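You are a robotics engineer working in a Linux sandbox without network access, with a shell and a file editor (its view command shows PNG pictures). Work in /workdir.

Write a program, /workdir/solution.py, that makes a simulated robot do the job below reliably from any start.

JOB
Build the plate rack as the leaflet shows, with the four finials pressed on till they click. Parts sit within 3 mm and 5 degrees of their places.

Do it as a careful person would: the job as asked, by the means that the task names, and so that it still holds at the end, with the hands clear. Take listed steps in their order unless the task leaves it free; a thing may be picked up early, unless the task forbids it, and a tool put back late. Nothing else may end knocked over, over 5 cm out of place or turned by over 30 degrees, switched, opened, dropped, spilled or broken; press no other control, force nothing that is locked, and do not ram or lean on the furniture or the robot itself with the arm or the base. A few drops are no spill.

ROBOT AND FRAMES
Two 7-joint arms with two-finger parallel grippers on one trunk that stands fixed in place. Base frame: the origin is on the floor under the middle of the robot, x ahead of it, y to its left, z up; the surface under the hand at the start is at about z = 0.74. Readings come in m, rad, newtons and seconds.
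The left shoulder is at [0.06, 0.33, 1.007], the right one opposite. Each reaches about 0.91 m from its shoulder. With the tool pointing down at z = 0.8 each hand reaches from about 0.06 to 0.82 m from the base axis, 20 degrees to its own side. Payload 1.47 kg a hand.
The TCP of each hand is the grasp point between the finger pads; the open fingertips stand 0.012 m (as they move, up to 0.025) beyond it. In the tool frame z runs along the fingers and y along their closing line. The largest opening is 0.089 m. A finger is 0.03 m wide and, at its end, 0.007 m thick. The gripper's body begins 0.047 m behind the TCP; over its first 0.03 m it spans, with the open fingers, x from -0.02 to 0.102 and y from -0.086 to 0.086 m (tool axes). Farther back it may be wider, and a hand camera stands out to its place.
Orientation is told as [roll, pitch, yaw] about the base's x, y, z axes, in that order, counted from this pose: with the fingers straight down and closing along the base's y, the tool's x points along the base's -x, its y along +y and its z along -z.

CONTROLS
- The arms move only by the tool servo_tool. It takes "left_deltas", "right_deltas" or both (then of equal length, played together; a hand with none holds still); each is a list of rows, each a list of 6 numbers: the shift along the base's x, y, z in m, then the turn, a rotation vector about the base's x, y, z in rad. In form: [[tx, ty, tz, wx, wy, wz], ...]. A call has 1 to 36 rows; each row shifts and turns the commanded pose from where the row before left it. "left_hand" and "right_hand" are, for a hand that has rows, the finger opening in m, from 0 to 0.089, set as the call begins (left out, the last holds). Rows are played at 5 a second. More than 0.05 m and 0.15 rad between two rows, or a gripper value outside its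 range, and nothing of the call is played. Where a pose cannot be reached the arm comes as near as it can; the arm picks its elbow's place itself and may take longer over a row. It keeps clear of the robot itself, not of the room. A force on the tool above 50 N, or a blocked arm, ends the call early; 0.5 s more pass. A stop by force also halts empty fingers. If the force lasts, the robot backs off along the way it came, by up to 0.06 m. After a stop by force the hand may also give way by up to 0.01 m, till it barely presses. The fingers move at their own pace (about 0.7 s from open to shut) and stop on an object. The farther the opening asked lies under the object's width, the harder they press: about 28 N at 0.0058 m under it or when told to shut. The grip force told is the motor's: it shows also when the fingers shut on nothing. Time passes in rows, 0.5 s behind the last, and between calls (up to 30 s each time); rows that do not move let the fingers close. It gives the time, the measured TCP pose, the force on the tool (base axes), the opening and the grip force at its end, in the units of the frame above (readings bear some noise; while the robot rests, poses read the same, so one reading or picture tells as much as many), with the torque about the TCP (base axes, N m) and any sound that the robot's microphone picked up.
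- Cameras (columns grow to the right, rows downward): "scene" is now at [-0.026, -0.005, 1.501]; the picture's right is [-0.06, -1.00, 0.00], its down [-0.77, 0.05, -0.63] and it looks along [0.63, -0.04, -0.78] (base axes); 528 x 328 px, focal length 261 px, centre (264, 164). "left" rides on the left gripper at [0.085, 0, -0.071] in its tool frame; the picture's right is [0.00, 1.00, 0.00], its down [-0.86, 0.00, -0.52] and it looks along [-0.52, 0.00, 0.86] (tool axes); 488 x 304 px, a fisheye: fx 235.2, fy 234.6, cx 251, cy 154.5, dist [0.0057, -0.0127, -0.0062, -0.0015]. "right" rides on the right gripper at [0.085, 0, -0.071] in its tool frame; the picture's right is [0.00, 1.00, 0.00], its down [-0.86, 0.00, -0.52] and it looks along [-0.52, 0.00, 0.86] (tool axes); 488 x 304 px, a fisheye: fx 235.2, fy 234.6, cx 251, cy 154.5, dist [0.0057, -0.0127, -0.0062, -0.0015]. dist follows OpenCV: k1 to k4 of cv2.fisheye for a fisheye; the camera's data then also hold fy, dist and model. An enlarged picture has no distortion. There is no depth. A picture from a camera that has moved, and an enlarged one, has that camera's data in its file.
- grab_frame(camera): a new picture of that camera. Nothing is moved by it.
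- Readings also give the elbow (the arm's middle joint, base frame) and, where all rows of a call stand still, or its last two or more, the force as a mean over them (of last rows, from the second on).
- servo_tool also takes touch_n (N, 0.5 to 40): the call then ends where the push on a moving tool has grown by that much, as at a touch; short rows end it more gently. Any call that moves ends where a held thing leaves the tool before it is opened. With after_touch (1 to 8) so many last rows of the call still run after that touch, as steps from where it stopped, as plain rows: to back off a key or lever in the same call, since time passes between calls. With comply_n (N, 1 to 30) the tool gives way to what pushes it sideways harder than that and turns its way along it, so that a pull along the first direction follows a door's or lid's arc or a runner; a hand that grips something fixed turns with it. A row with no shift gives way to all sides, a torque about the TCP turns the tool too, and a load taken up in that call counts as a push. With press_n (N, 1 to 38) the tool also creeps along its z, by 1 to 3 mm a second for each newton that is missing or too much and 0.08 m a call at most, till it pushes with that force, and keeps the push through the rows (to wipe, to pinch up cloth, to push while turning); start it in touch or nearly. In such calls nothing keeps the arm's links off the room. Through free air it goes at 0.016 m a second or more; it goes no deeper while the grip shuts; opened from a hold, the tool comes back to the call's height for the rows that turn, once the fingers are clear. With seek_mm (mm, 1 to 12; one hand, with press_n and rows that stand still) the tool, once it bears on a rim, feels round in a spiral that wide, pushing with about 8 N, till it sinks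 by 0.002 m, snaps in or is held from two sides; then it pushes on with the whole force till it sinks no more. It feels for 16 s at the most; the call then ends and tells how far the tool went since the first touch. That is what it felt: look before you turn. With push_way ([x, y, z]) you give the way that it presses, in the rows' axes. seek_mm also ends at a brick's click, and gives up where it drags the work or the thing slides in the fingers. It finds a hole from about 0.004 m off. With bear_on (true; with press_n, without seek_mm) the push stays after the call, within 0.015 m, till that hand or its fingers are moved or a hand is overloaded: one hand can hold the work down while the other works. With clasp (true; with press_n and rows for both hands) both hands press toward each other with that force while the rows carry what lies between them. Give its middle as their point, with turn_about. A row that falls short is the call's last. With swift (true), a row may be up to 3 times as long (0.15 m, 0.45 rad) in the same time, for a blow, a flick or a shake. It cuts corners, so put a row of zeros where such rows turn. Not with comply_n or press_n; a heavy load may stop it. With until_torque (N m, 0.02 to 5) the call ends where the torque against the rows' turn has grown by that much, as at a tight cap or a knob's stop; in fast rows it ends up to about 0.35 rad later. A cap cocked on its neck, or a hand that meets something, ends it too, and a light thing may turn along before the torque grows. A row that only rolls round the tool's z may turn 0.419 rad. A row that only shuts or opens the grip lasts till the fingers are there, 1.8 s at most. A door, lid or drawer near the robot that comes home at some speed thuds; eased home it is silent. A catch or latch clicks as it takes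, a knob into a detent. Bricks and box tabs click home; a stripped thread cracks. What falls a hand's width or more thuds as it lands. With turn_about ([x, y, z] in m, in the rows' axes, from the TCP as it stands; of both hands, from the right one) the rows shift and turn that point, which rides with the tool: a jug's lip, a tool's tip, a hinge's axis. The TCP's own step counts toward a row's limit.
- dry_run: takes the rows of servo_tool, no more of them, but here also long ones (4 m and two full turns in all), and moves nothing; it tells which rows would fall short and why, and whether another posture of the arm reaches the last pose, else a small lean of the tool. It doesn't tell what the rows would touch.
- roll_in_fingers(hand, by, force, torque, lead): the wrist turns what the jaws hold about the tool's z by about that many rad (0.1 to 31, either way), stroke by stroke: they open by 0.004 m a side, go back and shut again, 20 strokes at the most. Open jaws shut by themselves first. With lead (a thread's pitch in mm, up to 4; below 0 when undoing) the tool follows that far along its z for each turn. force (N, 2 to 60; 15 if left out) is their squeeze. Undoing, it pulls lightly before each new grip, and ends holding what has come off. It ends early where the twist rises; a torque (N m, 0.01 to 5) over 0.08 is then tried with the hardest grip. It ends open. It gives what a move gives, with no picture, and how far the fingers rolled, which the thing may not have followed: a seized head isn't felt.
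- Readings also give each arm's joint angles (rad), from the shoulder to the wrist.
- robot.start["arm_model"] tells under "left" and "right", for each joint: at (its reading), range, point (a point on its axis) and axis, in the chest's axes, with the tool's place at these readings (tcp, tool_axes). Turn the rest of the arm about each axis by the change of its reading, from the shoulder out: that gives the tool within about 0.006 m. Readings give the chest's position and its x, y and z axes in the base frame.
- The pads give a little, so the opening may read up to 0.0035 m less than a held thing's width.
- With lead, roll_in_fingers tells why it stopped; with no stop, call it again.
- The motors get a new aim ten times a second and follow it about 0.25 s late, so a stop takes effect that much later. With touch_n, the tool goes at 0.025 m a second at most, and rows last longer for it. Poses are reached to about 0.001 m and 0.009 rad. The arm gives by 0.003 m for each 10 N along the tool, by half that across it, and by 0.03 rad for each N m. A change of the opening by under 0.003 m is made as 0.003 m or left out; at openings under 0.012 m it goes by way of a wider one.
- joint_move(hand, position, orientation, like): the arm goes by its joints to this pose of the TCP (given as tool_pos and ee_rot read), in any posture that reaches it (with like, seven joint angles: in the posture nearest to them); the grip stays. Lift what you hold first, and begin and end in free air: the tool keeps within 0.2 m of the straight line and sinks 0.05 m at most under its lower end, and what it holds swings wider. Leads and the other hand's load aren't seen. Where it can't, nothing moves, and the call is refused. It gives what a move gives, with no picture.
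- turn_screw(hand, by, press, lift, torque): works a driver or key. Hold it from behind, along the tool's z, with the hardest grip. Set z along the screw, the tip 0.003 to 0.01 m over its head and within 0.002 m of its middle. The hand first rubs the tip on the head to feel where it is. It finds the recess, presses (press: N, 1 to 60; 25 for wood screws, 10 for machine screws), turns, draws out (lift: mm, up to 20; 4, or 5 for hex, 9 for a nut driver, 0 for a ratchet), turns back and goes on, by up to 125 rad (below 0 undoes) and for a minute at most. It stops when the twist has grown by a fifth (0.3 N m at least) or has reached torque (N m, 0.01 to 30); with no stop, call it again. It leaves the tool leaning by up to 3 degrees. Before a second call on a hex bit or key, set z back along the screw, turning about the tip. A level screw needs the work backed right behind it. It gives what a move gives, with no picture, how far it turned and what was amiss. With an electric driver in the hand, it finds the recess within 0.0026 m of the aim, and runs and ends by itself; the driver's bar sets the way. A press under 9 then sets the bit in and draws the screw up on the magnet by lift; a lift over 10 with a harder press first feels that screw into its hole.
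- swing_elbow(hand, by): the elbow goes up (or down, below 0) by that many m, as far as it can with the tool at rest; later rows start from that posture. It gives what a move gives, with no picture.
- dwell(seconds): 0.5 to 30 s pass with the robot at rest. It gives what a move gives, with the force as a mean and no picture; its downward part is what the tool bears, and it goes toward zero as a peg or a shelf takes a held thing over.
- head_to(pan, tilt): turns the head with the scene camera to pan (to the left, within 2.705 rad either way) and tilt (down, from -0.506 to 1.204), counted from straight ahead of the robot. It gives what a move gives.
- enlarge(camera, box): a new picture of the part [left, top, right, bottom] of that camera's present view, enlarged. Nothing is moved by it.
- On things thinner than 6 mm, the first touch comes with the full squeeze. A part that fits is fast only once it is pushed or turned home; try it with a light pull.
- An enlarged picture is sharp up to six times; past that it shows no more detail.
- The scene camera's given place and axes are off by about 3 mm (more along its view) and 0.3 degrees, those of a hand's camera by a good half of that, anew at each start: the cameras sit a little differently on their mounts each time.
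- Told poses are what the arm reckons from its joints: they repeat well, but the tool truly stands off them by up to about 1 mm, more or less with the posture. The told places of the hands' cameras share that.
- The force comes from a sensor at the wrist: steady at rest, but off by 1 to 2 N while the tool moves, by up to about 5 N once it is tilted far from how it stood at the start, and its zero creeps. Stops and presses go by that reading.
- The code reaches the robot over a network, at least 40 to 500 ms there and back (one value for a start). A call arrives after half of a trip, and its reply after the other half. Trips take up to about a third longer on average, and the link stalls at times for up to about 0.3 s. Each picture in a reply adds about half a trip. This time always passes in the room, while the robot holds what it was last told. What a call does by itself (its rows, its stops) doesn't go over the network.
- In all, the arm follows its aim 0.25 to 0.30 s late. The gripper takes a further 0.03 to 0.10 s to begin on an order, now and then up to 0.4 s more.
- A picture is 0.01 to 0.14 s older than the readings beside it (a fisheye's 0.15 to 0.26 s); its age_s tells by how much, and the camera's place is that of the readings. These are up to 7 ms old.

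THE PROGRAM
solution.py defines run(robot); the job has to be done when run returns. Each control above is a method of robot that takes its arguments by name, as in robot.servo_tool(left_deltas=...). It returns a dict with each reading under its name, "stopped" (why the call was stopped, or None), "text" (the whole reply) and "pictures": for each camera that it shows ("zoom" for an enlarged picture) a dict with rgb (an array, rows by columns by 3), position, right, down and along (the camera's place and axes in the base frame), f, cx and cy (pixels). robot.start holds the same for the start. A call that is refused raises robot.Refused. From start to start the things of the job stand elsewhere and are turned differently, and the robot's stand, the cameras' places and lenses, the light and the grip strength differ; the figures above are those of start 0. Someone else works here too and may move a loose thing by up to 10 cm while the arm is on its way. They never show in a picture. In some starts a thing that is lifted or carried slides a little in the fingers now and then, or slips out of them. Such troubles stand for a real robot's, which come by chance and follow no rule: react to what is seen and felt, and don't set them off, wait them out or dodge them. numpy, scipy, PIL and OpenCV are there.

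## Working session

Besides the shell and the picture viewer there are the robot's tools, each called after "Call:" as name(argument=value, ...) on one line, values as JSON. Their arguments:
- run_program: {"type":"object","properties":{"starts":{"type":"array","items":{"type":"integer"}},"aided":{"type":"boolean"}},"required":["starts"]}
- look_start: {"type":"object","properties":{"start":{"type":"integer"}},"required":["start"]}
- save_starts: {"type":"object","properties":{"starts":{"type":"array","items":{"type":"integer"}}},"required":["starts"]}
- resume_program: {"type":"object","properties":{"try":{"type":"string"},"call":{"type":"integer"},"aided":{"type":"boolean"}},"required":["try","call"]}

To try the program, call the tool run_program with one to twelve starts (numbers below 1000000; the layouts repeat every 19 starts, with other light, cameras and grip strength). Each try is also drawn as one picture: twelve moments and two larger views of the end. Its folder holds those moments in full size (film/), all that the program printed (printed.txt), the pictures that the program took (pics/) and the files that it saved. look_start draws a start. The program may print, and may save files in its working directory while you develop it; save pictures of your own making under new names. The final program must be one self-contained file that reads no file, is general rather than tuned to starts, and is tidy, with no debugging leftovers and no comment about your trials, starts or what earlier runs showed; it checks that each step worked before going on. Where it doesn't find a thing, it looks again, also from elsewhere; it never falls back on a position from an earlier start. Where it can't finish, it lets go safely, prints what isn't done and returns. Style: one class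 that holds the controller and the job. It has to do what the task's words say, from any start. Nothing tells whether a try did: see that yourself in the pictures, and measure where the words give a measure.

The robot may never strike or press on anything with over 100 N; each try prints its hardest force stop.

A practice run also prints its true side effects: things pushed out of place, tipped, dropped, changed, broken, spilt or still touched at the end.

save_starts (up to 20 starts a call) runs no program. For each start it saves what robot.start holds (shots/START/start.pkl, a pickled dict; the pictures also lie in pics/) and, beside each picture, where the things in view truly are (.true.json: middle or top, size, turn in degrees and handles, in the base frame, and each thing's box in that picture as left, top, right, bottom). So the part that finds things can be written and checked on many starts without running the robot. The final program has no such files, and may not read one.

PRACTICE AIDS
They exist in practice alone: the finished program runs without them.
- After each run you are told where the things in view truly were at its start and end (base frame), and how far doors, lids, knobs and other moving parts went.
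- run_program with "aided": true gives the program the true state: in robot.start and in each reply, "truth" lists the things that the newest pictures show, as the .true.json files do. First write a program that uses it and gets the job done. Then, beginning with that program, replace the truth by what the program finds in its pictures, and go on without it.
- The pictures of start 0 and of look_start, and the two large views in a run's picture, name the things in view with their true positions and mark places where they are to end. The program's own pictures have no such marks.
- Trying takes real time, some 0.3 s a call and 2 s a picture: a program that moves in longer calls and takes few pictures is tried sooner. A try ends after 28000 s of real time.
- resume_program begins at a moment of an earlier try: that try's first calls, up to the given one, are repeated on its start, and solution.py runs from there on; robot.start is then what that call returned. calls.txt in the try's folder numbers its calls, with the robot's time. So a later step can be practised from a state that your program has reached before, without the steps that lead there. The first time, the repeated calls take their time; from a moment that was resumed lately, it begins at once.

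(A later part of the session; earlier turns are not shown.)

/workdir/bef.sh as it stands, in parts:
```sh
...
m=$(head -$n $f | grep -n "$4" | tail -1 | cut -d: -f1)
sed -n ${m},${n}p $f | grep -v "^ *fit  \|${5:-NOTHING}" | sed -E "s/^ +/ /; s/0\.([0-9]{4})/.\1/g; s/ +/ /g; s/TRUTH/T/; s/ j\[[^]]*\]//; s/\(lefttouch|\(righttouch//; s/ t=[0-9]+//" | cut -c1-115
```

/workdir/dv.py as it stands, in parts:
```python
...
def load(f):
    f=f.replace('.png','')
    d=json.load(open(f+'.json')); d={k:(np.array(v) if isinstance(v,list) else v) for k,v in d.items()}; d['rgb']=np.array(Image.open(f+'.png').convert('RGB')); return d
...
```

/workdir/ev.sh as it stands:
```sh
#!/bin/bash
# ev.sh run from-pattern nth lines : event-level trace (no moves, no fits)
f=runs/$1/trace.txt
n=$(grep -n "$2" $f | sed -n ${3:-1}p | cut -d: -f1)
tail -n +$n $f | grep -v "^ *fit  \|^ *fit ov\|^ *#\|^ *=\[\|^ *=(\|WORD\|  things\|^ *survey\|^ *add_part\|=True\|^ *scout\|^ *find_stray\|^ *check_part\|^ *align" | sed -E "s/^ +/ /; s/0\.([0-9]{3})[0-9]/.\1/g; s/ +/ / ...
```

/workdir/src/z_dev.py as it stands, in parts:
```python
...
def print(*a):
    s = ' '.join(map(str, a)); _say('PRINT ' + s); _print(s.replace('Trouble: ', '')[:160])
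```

View /workdir/m.png

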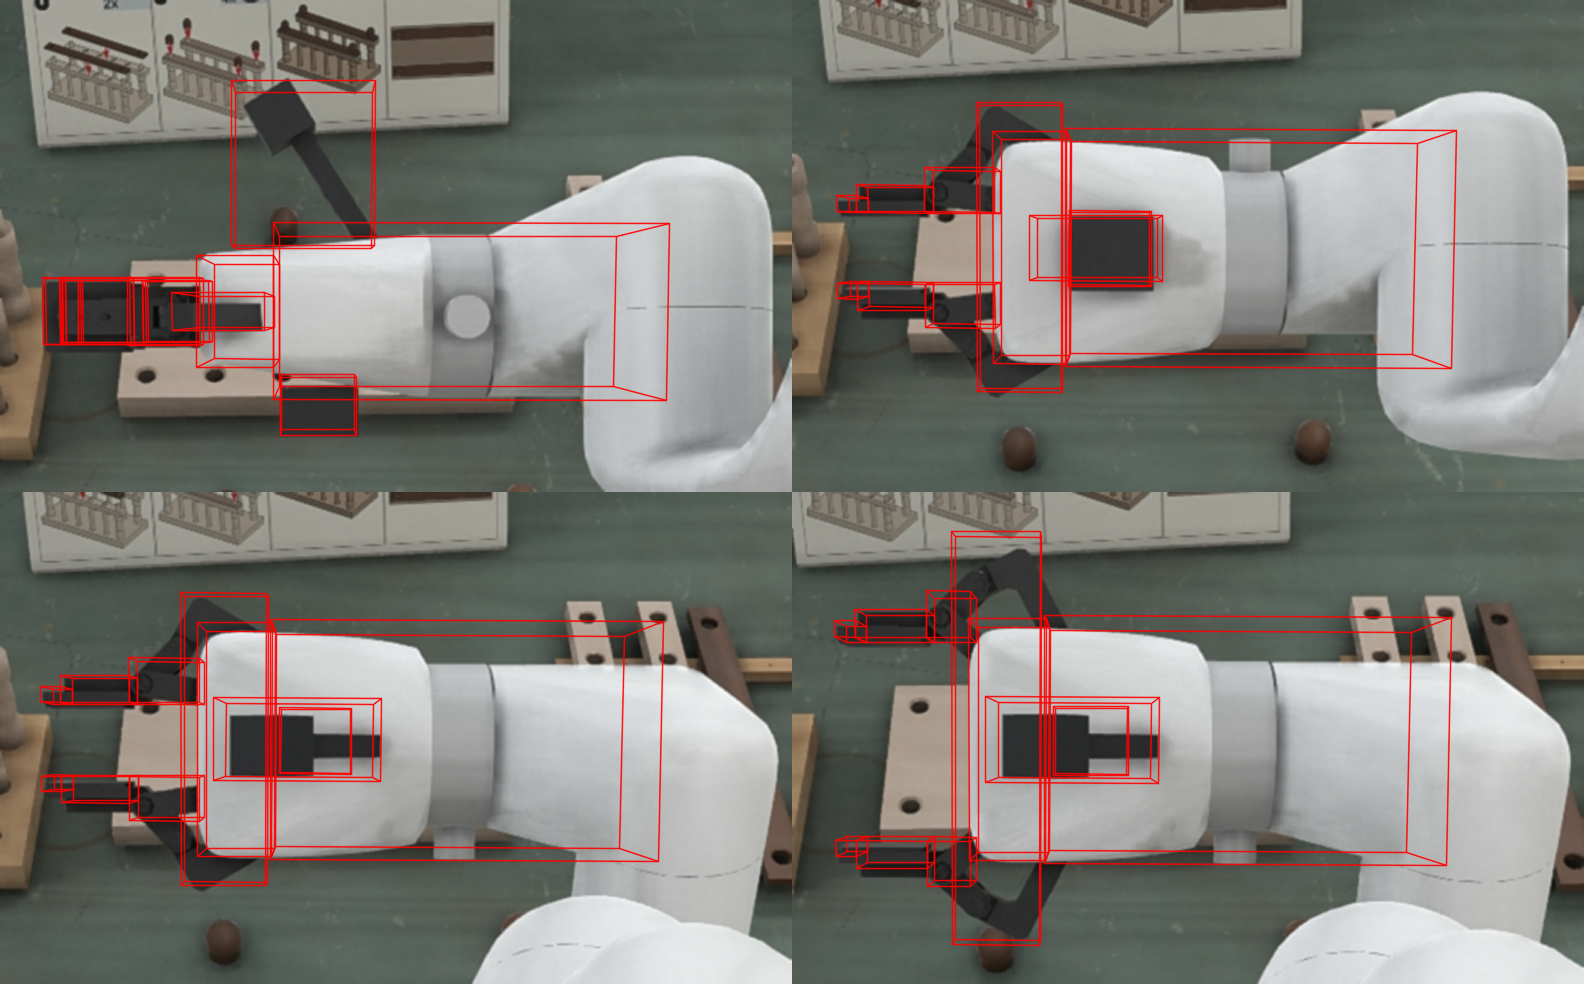

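```bash
cd /workdir && ./ev.sh 026_start116 "INJECT" 1 400 120 | grep -v "^ T \(post\|rail\)\|=False\|SOUND\|check_seat\|sway_of\|  *insert\|find_seated\|shift_aside" | awk '!/^ T dowel/ || !seen[$3 $4]++' | head -130
```

```text
 INJECT in dowel@[.621 .047 .770 y28.9 l11.1]
 T dowel [0.61 0.035 0.819] y-175 t12 [0.761, 0.878]
 T dowel [ 0.607 -0.02 0.768] y166 t90 [0.76, 0.777]
PRINT Trouble: INJ in dowel.
recover
 hunt dowel
 =dowel@[.592 -.076 .768 y166.0 l89.7]
 =dowel@[.620 .035 .769 y165.9 l90.1]
 settle dowel@[.620 .035 .769 y165.9 l90.1] (ns,ns,ns)
 lay_flat dowel@[.592 -.076 .769 y165.9 l89.9] (ns,ns,ns)
 dig_out dowel@[.592 -.076 .768 y165.9 l90.0]
 poke dowel@[.592 -.076 .768 y165.9 l90.0]
 pick dowel@[.508 .272 .746 y-89.9 l0.0] [.622 -.023 .764 y83.5 l0.0] plan(right c=0.01 o=0.033 w=0.013 )
 T dowel [0.507 0.273 0.839] y-90 t0 [0.781, 0.897]
 nudge dowel@[.592 -.076 .768 y165.9 l90.0]
 nudge_way dowel@[.592 -.076 .768 y165.9 l90.0]
 T dowel [ 0.591 -0.01 0.808] y-86 t62 [0.773, 0.843]
 T dowel [0.516 0.008 0.801] y-91 t67 [0.771, 0.831]
 T dowel [ 0.565 -0.011 0.768] y-18 t90 [0.759, 0.777]
 T dowel [0.521 0.006 0.804] y-90 t65 [0.772, 0.837]
 put_away
 set_down [.452 .000 .740 y0.0 l0.0]
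 T dowel [ 0.453 -0.003 0.823] y-114 t3 [0.765, 0.881]
 T dowel [0.456 0.001 0.813] y-114 t6 [0.755, 0.872]
 T dowel [0.456 0. 0.798] y-114 t5 [0.74, 0.856]
 T dowel [ 0.395 -0.01 0.748] y-82 t88 [0.738, 0.759]
PRINT Trouble: a dowel is not where it was seen.
recover
 hunt dowel
 =dowel@[.451 -.000 .746 y-77.0 l90.3]
 =dowel@[.451 -.000 .746 y99.4 l90.1]
 settle dowel@[.451 -.000 .746 y99.4 l90.1] (ns,ns,ns)
 lay_flat dowel@[.337 -.019 .746 y99.4 l89.9] (ns,ns,ns)
 hunt dowel
 =dowel@[.812 .060 .757 y-101.3 l25.3]
 pick dowel@[.337 -.019 .746 y99.4 l90.0] [.563 -.092 .747 y83.5 l0.0] plan(left c=3.75 o=0.072 w=0.013 )
PRINT Trouble: the fingers did not close on a dowel.
recover
 pick dowel@[.508 .318 .745 y-89.9 l0.0] [.671 -.054 .747 y83.5 l0.0] plan(left c=0.05 o=0.033 w=0.013 )
 T dowel [0.507 0.32 0.839] y-90 t0 [0.781, 0.896]
 T dowel [ 0.531 -0.054 0.935] y-121 t0 [0.877, 0.993]
 T dowel [ 0.669 -0.054 0.935] y-121 t0 [0.878, 0.993]
 press_home dowel@[.669 -.053 .859 y83.5 l0.0]
 tamp dowel@[.669 -.053 .859 y83.5 l0.0] .055
 T dowel [ 0.67 -0.053 0.911] y-120 t0 [0.853, 0.969]
 tamp dowel@[.669 -.053 .803 y83.5 l0.0] .019
 tamp dowel@[.669 -.054 .766 y83.5 l0.0]
 T dowel [ 0.671 -0.054 0.819] y-120 t1 [0.762, 0.877]
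 pick dowel@[.556 .180 .745 y-89.9 l0.0] [.674 -.004 .747 y83.6 l0.0] plan(left c=0.00 o=0.033 w=0.013 )
 T dowel [0.555 0.181 0.839] y-90 t0 [0.782, 0.897]
 T dowel [0.762 0.046 0.934] y-102 t0 [0.876, 0.991]
 T dowel [ 0.675 -0.005 0.933] y-102 t0 [0.875, 0.991]
 T dowel [ 0.676 -0.004 0.928] y-102 t0 [0.87, 0.985]
 press_home dowel@[.675 -.004 .859 y83.5 l0.0]
 tamp dowel@[.675 -.004 .859 y83.5 l0.0] .055
 tamp dowel@[.675 -.004 .803 y83.5 l0.0] .019
 tamp dowel@[.675 -.004 .766 y83.5 l0.0]
 pick dowel@[.556 .226 .745 y-89.9 l0.0] [.681 .045 .747 y83.5 l0.0] plan(left c=0.00 o=0.033 w=0.013 )
 T dowel [0.554 0.227 0.839] y-90 t1 [0.781, 0.896]
 T dowel [0.752 0.045 0.934] y-103 t1 [0.876, 0.992]
 T dowel [0.68 0.046 0.933] y-103 t0 [0.876, 0.991]
 T dowel [0.68 0.045 0.929] y-103 t0 [0.871, 0.987]
 T dowel [0.681 0.046 0.917] y-103 t0 [0.859, 0.975]
 T dowel [0.681 0.045 0.914] y-103 t0 [0.857, 0.972]
 press_home dowel@[.681 .045 .859 y83.4 l0.0]
 tamp dowel@[.681 .045 .859 y83.4 l0.0] .055
 T dowel [0.682 0.045 0.87 ] y-103 t1 [0.812, 0.928]
 tamp dowel@[.681 .045 .802 y83.4 l0.0] .019
 T dowel [0.682 0.046 0.824] y-103 t1 [0.766, 0.881]
 tamp dowel@[.681 .045 .766 y83.4 l0.0]
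 T dowel [0.684 0.044 0.822] y-103 t3 [0.764, 0.88]
 straighten dowel@[.681 .044 .761 y83.4 l0.0]
 tamp dowel@[.681 .044 .761 y83.4 l0.0]
 T dowel [ 0.568 -0.012 0.768] y-18 t90 [0.76, 0.777]
 straighten dowel@[.681 .044 .762 y83.3 l0.0]
 tamp dowel@[.681 .044 .762 y83.3 l0.0]
 straighten dowel@[.681 .044 .761 y83.3 l0.0]
 tamp dowel@[.681 .044 .761 y83.3 l0.0]
 T dowel [ 0.665 -0.105 0.805] y-119 t1 [0.748, 0.863]
 straighten dowel@[.681 .044 .761 y83.3 l0.0]
PRINT Trouble: the dowel does not go down.
recover
 finish dowel@[.684 .044 .761 y83.2 l0.0]
 press_home dowel@[.681 .044 .760 y83.3 l0.2]
 tamp dowel@[.681 .044 .760 y83.3 l0.2]
 straighten dowel@[.681 .044 .761 y83.3 l0.0]
 tamp dowel@[.681 .044 .761 y83.3 l0.0]
 straighten dowel@[.682 .044 .761 y83.2 l0.0]
 tamp dowel@[.682 .044 .761 y83.2 l0.0]
 straighten dowel@[.682 .044 .761 y83.2 l0.0]
 tamp dowel@[.682 .044 .761 y83.2 l0.0]
 T dowel [0.683 0.044 0.816] y-103 t1 [0.759, 0.874]
 T dowel [ 0.678 -0.005 0.805] y-103 t1 [0.747, 0.862]
 pick dowel@[.556 .272 .745 y-89.9 l0.0] [.565 -.093 .747 y83.2 l0.0] plan(left c=0.00 o=0.033 w=0.013 )
 T dowel [0.555 0.273 0.838] y-90 t1 [0.781, 0.896]
 T dowel [ 0.54 -0.049 0.934] y-123 t1 [0.876, 0.991]
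 T dowel [ 0.566 -0.093 0.917] y-124 t0 [0.859, 0.975]
 press_home dowel@[.566 -.092 .859 y83.2 l0.0]
 tamp dowel@[.566 -.092 .859 y83.2 l0.0] .055
 T dowel [ 0.567 -0.093 0.902] y-122 t1 [0.845, 0.96]
 tamp dowel@[.566 -.092 .802 y83.2 l0.0] .019
 tamp dowel@[.566 -.092 .767 y83.2 l0.0]
 pick dowel@[.556 .318 .745 y-89.9 l0.0] [.572 -.043 .747 y83.3 l0.0] plan(left c=0.00 o=0.033 w=0.013 )
 T dowel [0.555 0.319 0.839] y-90 t1 [0.781, 0.897]
 T dowel [ 0.529 -0.018 0.934] y-125 t1 [0.876, 0.992]
 T dowel [ 0.573 -0.044 0.934] y-125 t0 [0.876, 0.991]
 T dowel [ 0.572 -0.044 0.914] y-124 t0 [0.857, 0.972]
 press_home dowel@[.572 -.043 .859 y83.2 l0.0]
 tamp dowel@[.572 -.043 .859 y83.2 l0.0] .055
 tamp dowel@[.572 -.043 .803 y83.2 l0.0] .019
 T base [ 0.625 -0.024 0.751] y83 t0 [0.74, 0.762]
 tamp dowel@[.572 -.043 .766 y83.2 l0.0]
PRINT Trouble: a dowel is nowhere to be seen.
recover
 hunt dowel
 =dowel@[.340 -.004 .746 y70.9 l89.9]
 =dowel@[.449 -.042 .747 y-109.1 l90.1]
 settle dowel@[.449 -.042 .747 y-109.1 l90.1] (ns,ns,ns)
 lay_flat dowel@[.341 -.004 .746 y-109.1 l89.9] (ns,ns,ns)
 hunt dowel
 =dowel@[.587 .043 .767 y160.2 l89.4]
 =dowel@[.587 .042 .769 y161.6 l90.2]
 settle dowel@[.587 .042 .769 y161.6 l90.2] (ns,ns,ns)
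 lay_flat dowel@[.551 -.066 .769 y161.6 l89.8] (ns,ns,ns)
 dig_out dowel@[.550 -.066 .768 y161.6 l90.0]
 poke dowel@[.550 -.066 .768 y161.6 l90.0]
 nudge dowel@[.550 -.066 .768 y161.6 l90.0]
 nudge_way dowel@[.550 -.066 .768 y161.6 l90.0]
 T dowel [ 0.571 -0.016 0.768] y-24 t90 [0.759, 0.777]
 hunt dowel
```

```bash
cd /workdir && for s in 114 115 116 117 118 119 120 121; do echo $s $(grep -c straighten runs/026_start$s/trace.txt) $(grep -A8 "sway_of" runs/026_start$s/trace.txt | grep "^ *=\[" | sed -E 's/ *=\[ *//; s/\]//' | awk '{printf "%.1f,%.1f ", $1*1000,$2*1000}'); done; n=$(grep -n "straighten" runs/026_start116/trace.txt | head -1 | cut -d: -f1); sed -n $((n-62)),$((n+22))p runs/026_start116/trace.txt | sed -E "s/^ +/ /; s/0\.([0-9]{4})/.\1/g; s/ +/ /g; s/TRUTH/T/; s/ j\[[^]]*\]//; s/\(lefttouch|\(righttouch//; s/ t=[0-9]+//" | cut -c1-125
```

```text
114 0 -0.8,0.4 -0.0,-0.0 -0.6,0.6 -0.5,-0.5 0.0,-0.0 -0.6,-0.5 0.1,1.3 0.5,0.2 -0.7,0.4 0.0,0.0 -0.2,-0.7 0.0,-0.0 -0.2,-0.7 -0.0,-0.0 0.0,0.0 -0.0,-0.0
115 1 -0.1,-2.1 -0.0,-0.0 0.0,0.0 -0.9,-0.4 -0.5,-0.3 -0.0,-0.0 0.0,0.0 1.0,-2.4 0.0,-0.5 -0.3,-1.1 -0.0,-0.0 -0.0,0.0 0.0,-0.0 0.8,-0.7 0.0,-0.0 0.7,0.6 0.0,0.0
116 7 0.0,-0.0 0.0,-0.0 1.4,0.2 -0.6,0.3 -0.8,0.8 0.0,-0.0 -0.8,0.2 -0.0,-0.0 -1.1,0.5 -1.0,0.6 -1.1,0.4 -0.7,0.3 -1.1,0.3 -1.2,0.4 -0.9,0.3 0.0,-0.0 -0.0,0.0 0.7,-0.5 -0.0,0.0 0.0,-0.0 0.0,-0.0 0.3,-0.8 -0.0,0.0
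117 0 -1.1,-0.3 0.0,-0.0 0.5,0.3 0.0,0.0 0.6,-0.5 0.0,-0.0 2.6,0.9 -0.0,-0.0 -0.0,-0.0 -0.0,-0.0 -0.0,0.0 -0.0,0.0 0.0,0.0 0.0,-0.0 -0.2,0.6 0.1,-0.5
118 0 0.4,1.8 -0.0,0.0 -0.4,1.1 -0.5,0.3 -1.1,0.9 0.1,0.8 1.2,-1.4 -0.0,0.0 0.0,0.0 0.0,-0.0 -1.1,0.4 -0.0,-0.0 -1.5,0.1 -0.0,-0.0 -0.7,0.2 0.0,0.0
119 0 -0.0,0.0 -0.0,-0.0 0.6,-0.8 -0.0,0.0 -0.8,0.6 -0.0,0.0 0.6,-0.7 -0.0,-0.0 0.0,-0.0 -0.0,0.0 -0.6,-0.5 0.0,0.0 0.9,-0.2 -0.0,-0.0 1.1,-0.1 0.0,-0.0
120 0 -0.4,1.1 0.0,0.0 0.7,-0.8 -0.0,0.0 -0.5,0.3 -0.0,-0.0 0.0,-0.0 -0.0,-0.0 -1.3,-1.4 -0.5,-0.3 1.0,0.2 -0.0,-0.0 0.2,1.7 0.0,0.0 -0.3,0.7 0.7,0.4
121 0 -0.0,-0.8 -0.6,0.5 -1.1,0.3 -0.0,-0.0 -1.5,-0.6 -0.0,0.0 1.3,0.4 0.0,-0.0 1.4,-1.2 0.6,0.0 -0.7,0.6 0.0,-0.0 -0.7,-0.5 -0.0,-0.0 -1.9,1.6 -1.0,-0.9
 #637 l n6 [.6908 .0401 .9543 h-24.7 t11.6] F[-0.6 -1.3 28.9] o0.0 
 T dowel [0.681 0.045 0.86 ] y-103 t1 [0.802, 0.918]
 #638 l n6 [.6897 .0410 .9442 h-24.3 t11.6] F[-0.2 -1. 29. ] o0.0 
 #639 l n7 [.6896 .0400 .9445 h-24.3 t11.4] F[-0.7 -0.4 2.4] o0.0 
 #640 l n3 [.6899 .0395 .9567 h-24.3 t11.5] F[-1. -0.8 1.5] o0.0 
 tamp dowel@[.6814 .0452 .8027 y83.4 l0.0] .0190
 #641 l n3 [.6892 .0408 .9506 h-24.3 t11.5] F[-0.2 -0.7 1.7] o0.0 
 sway_of dowel@[.6814 .0452 .8027 y83.4 l0.0]
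 fit ov261 base q0.90 n1038 d[-0.1 0.1 -0. 0. 0. 0.8]
 fit ov262 dowel q0.92 n61 d[ -0. 0.1 -0.3 -12.8 2. -0. ]
 =[-.0008 .0002 0. ]
 #644 l n11 T3.0 [.6896 .0407 .9444 h-24.3 t11.4] F[-0.6 -0.7 2.6] o0.0 STOP 4  
 #645 l n2 [.6895 .0407 .9444 h-24.3 t11.5] F[-0.8 -0.6 4.4] o0.0 
 #646 l n2 [.6892 .0407 .9444 h-24.2 t11.7] F[-0.4 -0.5 6.5] o0.0 
 #647 l n2 [.6901 .0404 .9443 h-24.2 t11.4] F[-0.8 -0.1 9.1] o0.0 
 #648 l n2 [.6902 .0403 .9444 h-24.7 t11.4] F[-1.1 -0.4 11.5] o0.0 
 #649 l n2 [.6898 .0405 .9444 h-24.4 t11.5] F[-1.1 -0.3 13.3] o0.0 
 #650 l n2 [.6897 .0404 .9444 h-24.2 t11.7] F[-1.2 -0.4 15.4] o0.0 
 #651 l n2 [.6894 .0407 .9442 h-24.4 t11.6] F[-1.3 -1.2 17.5] o0.0 
 #652 l n2 [.6894 .0407 .9442 h-24.4 t11.7] F[-1. -1.5 19.1] o0.0 
 #653 l n2 [.6897 .0406 .9441 h-24.4 t11.2] F[-1. -0.4 20.9] o0.0 
 #654 l n2 [.6899 .0404 .9442 h-24.1 t11.9] F[-1.3 -1.1 23.1] o0.0 
 #655 l n2 [.6897 .0402 .9441 h-24.1 t11.2] F[-0.8 -0.8 25.2] o0.0 
 #656 l n2 [.6896 .0402 .9440 h-24.5 t11.6] F[-0.9 -1.1 26.9] o0.0 
 #657 l n1 [.6900 .0402 .9438 h-24.5 t11.7] F[-1.1 -1. 28.6] o0.0 
 #658 l n1 [.6881 .0414 .9419 h-24.1 t11.2] F[-1.2 -0.4 28.9] o0.0 
 T dowel [0.682 0.045 0.854] y-103 t2 [0.797, 0.912]
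 #659 l n2 [.6912 .0398 .9385 h-24.6 t11.4] F[-0.8 -1.4 28. ] o0.0 
 T dowel [0.681 0.045 0.848] y-103 t1 [0.79, 0.906]
 #660 l n4 [.6905 .0400 .9323 h-24.2 t11.5] F[-0.7 -1.3 29.2] o0.0 
 T dowel [0.682 0.045 0.836] y-103 t0 [0.778, 0.894]
 #661 l n5 [.6898 .0408 .9203 h-24.2 t11.5] F[-1.1 -1.4 29.3] o0.0 
 T dowel [0.682 0.046 0.824] y-103 t1 [0.766, 0.881]
 #662 l n6 [.6898 .0404 .9079 h-24.2 t11.5] F[-0.8 -1.1 28.6] o0.0 
 #663 l n7 [.6899 .0390 .9092 h-24.2 t11.6] F[-0.3 -1. 1.6] o0.0 
 #664 l n3 [.6899 .0391 .9207 h-24.2 t11.6] F[-0.6 -0.6 1.8] o0.0 
 tamp dowel@[.6812 .0451 .7664 y83.4 l0.0]
 #665 l n3 [.6915 .0391 .9138 h-24.8 t5.6] F[-0.3 -0.8 1.5] o0.0 
 #666 l n3 [.6915 .0410 .9129 h-24.2 t5.9] F[-0.3 -0.8 1.7] o0.0 
 sway_of dowel@[.6812 .0451 .7664 y83.4 l0.0]
 fit ov263 base q0.87 n1162 d[-0.2 -0. -0. 0. 0. -0.6]
 fit ov264 dowel q0.86 n81 d[-0. 0. -0.7 -5. -8.8 -0. ]
 =[-0. -0. 0.]
 #669 l n7 T3.0 [.6911 .0410 .9070 h-24.2 t5.8] F[-0.2 -0.9 2.3] o0.0 STOP 4  
 #670 l n2 [.6916 .0408 .9070 h-24.2 t6.0] F[-0.6 -0.5 5.5] o0.0 
 #671 l n2 [.6914 .0408 .9069 h-24.2 t6.1] F[-0.7 -0.3 8.7] o0.0 
 #672 l n2 [.6912 .0409 .9068 h-24.2 t6.0] F[-0.6 -0.4 11.1] o0.0 
 #673 l n2 [.6914 .0407 .9068 h-24.3 t6.0] F[-1.2 -0.2 14.7] o0.0 
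 #674 l n2 [.6914 .0408 .9067 h-24.2 t5.8] F[-0.6 -0.1 18.1] o0.0 
 #675 l n2 [.6915 .0409 .9067 h-24.3 t6.0] F[-1.2 -0.6 21. ] o0.0 
 #676 l n2 [.6914 .0406 .9066 h-24.3 t5.7] F[-0.4 -0.6 24.2] o0.0 
 #677 l n2 [.6916 .0408 .9066 h-24.3 t6.0] F[-1.6 0.2 27.1] o0.0 
 T dowel [0.684 0.044 0.822] y-103 t3 [0.764, 0.88]
 #678 l n2 [.6909 .0414 .9050 h-24.4 t6.0] F[-2. -0.3 28.8] o0.0 
 #679 l n2 [.6907 .0414 .9027 h-23.7 t5.7] F[-1.7 0.3 29.3] o0.0 
 T post [0.688 0.095 0.814] y-100 t1 [0.748, 0.88]
 T dowel [0.684 0.044 0.819] y-102 t3 [0.761, 0.877]
 #680 l n3 [.6916 .0409 .9023 h-24.1 t5.8] F[-3.3 0.8 33.9] o0.0 
 #681 l n2 [.6906 .0408 .9022 h-24.4 t6.0] F[-3. 0.6 36.9] o0.0 
 #682 l n2 [.6903 .0408 .9022 h-24.4 t6.2] F[-3.3 0.6 39.9] o0.0 
 #683 l n10 [.6905 .0402 .9026 h-24.3 t5.9] F[-0.3 -0.3 2.9] o0.0 
 #684 l n3 [.6910 .0408 .9145 h-23.9 t6.0] F[-0.7 -0.6 2. ] o0.0 
 straighten dowel@[.6812 .0448 .7617 y83.4 l0.0]
 #685 l n13 [.6802 .0458 .9241 h-69.4 t20.3] F[-0.5 -1. 1.9] o.0199 
 #686 l n8 T3.0 [.6807 .0457 .8938 h-69.5 t20.3] F[-0.5 -0.9 2.1] o.0199 
 #687 l n1 [.6806 .0458 .8936 h-69.5 t20.2] F[-0.5 -0.7 2.3] o.0127 
 #688 l n1 [.6807 .0458 .8936 h-69.5 t20.2] F[-0.5 -0.8 2.1] o.0197 
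 #689 l n6 [.6804 .0457 .9235 h-69.5 t20.2] F[-0.5 -0.8 1.5] o.0197 
 #690 l n15 [.6795 .0432 .9232 h20.5 t20.2] F[-0.4 -0.7 1.6] o.0197 
 #691 l n8 T3.0 [.6797 .0432 .8932 h20.4 t20.2] F[ 0.1 -1.2 2. ] o.0197 
 #692 l n1 [.6797 .0437 .8931 h20.4 t20.2] F[-0.2 -0.1 2. ] o.0127 
 #693 l n1 [.6797 .0436 .8932 h20.4 t20.2] F[-0.2 -1.3 2.2] o.0197 
 #694 l n6 [.6794 .0436 .9231 h20.4 t20.2] F[-0.4 -0.8 1.5] o.0197 
 tamp dowel@[.6812 .0448 .7617 y83.4 l0.0]
 #695 l n11 [.6917 .0394 .9071 h-24.5 t5.9] F[-0.3 -0.8 2.1] o0.0 
 sway_of dowel@[.6812 .0448 .7617 y83.4 l0.0]
 fit ov265 base q0.84 n1161 d[-0.1 0. -0. 0. 0. -0.6]
 fit ov266 dowel q0.86 n85 d[ -0.1 -0.1 -0.1 -53. 18. -0. ]
 =[-.0011 .0005 0. ]
 WORD stopped in row 3 (left hand): the force on the tool changed by as much as was asked; the commanded pose now lies on the
 #698 l n5 T3.0 [.6916 .0395 .9027 h-24.5 t5.9] F[-0.5 -0.8 2.7] o0.0 STOP 3  
 #699 l n2 [.6918 .0395 .9027 h-24.5 t6.0] F[-0.7 -0.7 4.8] o0.0 
 #700 l n2 [.6916 .0395 .9027 h-24.4 t6.1] F[-0.4 -0.3 7.1] o0.0 
 #701 l n2 [.6919 .0393 .9026 h-24.5 t6.0] F[-0.9 0.3 10.5] o0.0 
 #702 l n2 [.6917 .0394 .9026 h-24.5 t5.9] F[-0.7 -0.8 12. ] o0.0 
```

```bash
cd /workdir && cat rep.py && python3 - <<'E'
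import pickle,glob,numpy as np
for f in sorted(glob.glob('runs/026_*/st0*.pkl'))[::12]:
    s=pickle.load(open(f,'rb')); print(f[9:17],s['eye']['left'][:3,3].round(4),s['eye']['left'][:3,2].round(2),s['eye']['right'][:3,3].round(4))
E
cat world.py n1.py | head -70; grep -n "hand_solids\|hand_skin" src/*.py
```

```text
def rep(f,*pairs):
    p=f'/workdir/src/{f}.py'; s=open(p).read()
    for a,b in zip(pairs[::2],pairs[1::2]):
        assert s.count(a)==1,(f,s.count(a),a)
        s=s.replace(a,b)
    open(p,'w').write(s)
def cut(f,start,end,new):
    p=f'/workdir/src/{f}.py'; s=open(p).read()
    a=s.index(start); b=s.index(end,a+1) if end else len(s)
    open(p,'w').write(s[:a]+new+s[b:])
# world.py: offline planning world. S=world(layout, kind, n_built, base=(x,y,yawdeg))
import sys,os,pickle,time,numpy as np,importlib.util
from types import SimpleNamespace as NS
os.makedirs('/tmp/mock',exist_ok=True); os.chdir('/tmp/mock')
spec=importlib.util.spec_from_file_location('sol','/workdir/solution.py'); L=importlib.util.module_from_spec(spec); spec.loader.exec_module(L)
L._PICKLE=False
class R:
    class Refused(Exception): pass
    def __init__(s,st): s.start=st
def world(k,kind,n,base=None):
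    S=L.RackBuilder(R(pickle.load(open(f'/workdir/shots/{k}/start.pkl','rb'))))
    S.things,S.bare,S.table_edge,S.table_top=pickle.load(open(f'/workdir/data/w2_{k}.pkl','rb'))
    S.things=[NS(**{**vars(L.thing_at('post',0)),**vars(t)}) for t in S.things]; S.base=S.all_of('base')[0]
    for h in L.SIDE: S.aim[h]=S.rest_pose(h)
    S.base.pose=S.choose_site() if base is None else L.upright((*base[:2],0.74),np.radians(base[2])); S.site=S.base.pose
    S.things=[t for t in S.things if not(t.kind=='finial' and S.in_the_way(t,t.pose,0.018))]
    for kd,slots in L.SLOTS.items():
        slots=sorted(slots,key=lambda s:(s[1],s[0]))
        parts=sorted(S.all_of(kd),key=lambda p:p.pose[:2,3]@(1,0.2))
        m=n if kd==kind else len(slots)
        for p,s in zip(parts[:m],slots): p.pose,p.state,p.slot=S.base.pose@L.pose(s),'built',s
        if kd==kind:
            if len(parts)>m: S.forget(parts[m])
            break
    return S
def lying(S,kind,x,y,yaw,z=None):
    f=L.pose((x,y,0),L.turn(np.radians(yaw)*L.UP)@(L.turn([0,np.pi/2,0]) if kind in L.TURNED else np.eye(3)))@L.pose(-L.middle_of(kind))
    p=L.thing_at(kind,L.raised(f,(z or S.table)-L.lowest(kind,f))); S.things.append(p); return p
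from world import *
CASES=[('38',0,'dowel',7,(.6328,.0121,90),(.9035,-.069),-35,0),('38b',0,'dowel',7,(.6328,.0121,90),(.809,-.003),145,0),('4',4,'post',3,(.571,.11,86),(.917,.354),-95,0),('94',18,'post',3,(.527,.105,107),(.873,.327),68,0),('92',16,'finial',3,(.551,.122,91),(.521,.300),0,0),('97',2,'dowel',1,(.622,-.021,83),(.62,.043),69,.762)]
if __name__=='__main__':
  for name,k,kind,n,base,c,yaw,z in CASES:
    S=world(k,kind,n,base)
    p=lying(S,kind,*c,yaw,z); lf=S.all_of('leaflet')[0]
    t=time.time(); print(name,c,'leaflet',L._f(lf.pose),'gap',round(S.gap(S.part_skin(kind,p.pose),skip=[p]),4),'take',L._f(S.any_take(p)),round(time.time()-t,1),flush=True)
    t=time.time(); print('   drag',L._f(S.nudge_way(p)),round(time.time()-t,1),flush=True)
src/a_head.py:215:def hand_solids(tool, opening):
src/b_ctrl.py:165:            own = hand_solids(tool, self.opening(hand))
src/e_plan.py:4:    def hand_skin(self, opening):
src/e_plan.py:9:            patches = [skin(solid, step) for solid, step in zip(hand_solids(np.eye(4), key), steps)]
src/e_plan.py:27:        points, room = self.hand_skin(opening)
src/e_plan.py:245:        return self.hand_skin(0.0)[0], np.array(tip), list(SIDE)
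src/f_job.py:203:        if take and clear(np.concatenate([apply(raised(take[1], h), self.hand_skin(take[2])[0])Traceback (most recent call last):
  File "<stdin>", line 3, in <module>
AttributeError: Can't get attribute 'Refused' on <module '__main__' from '<stdin>'>
```

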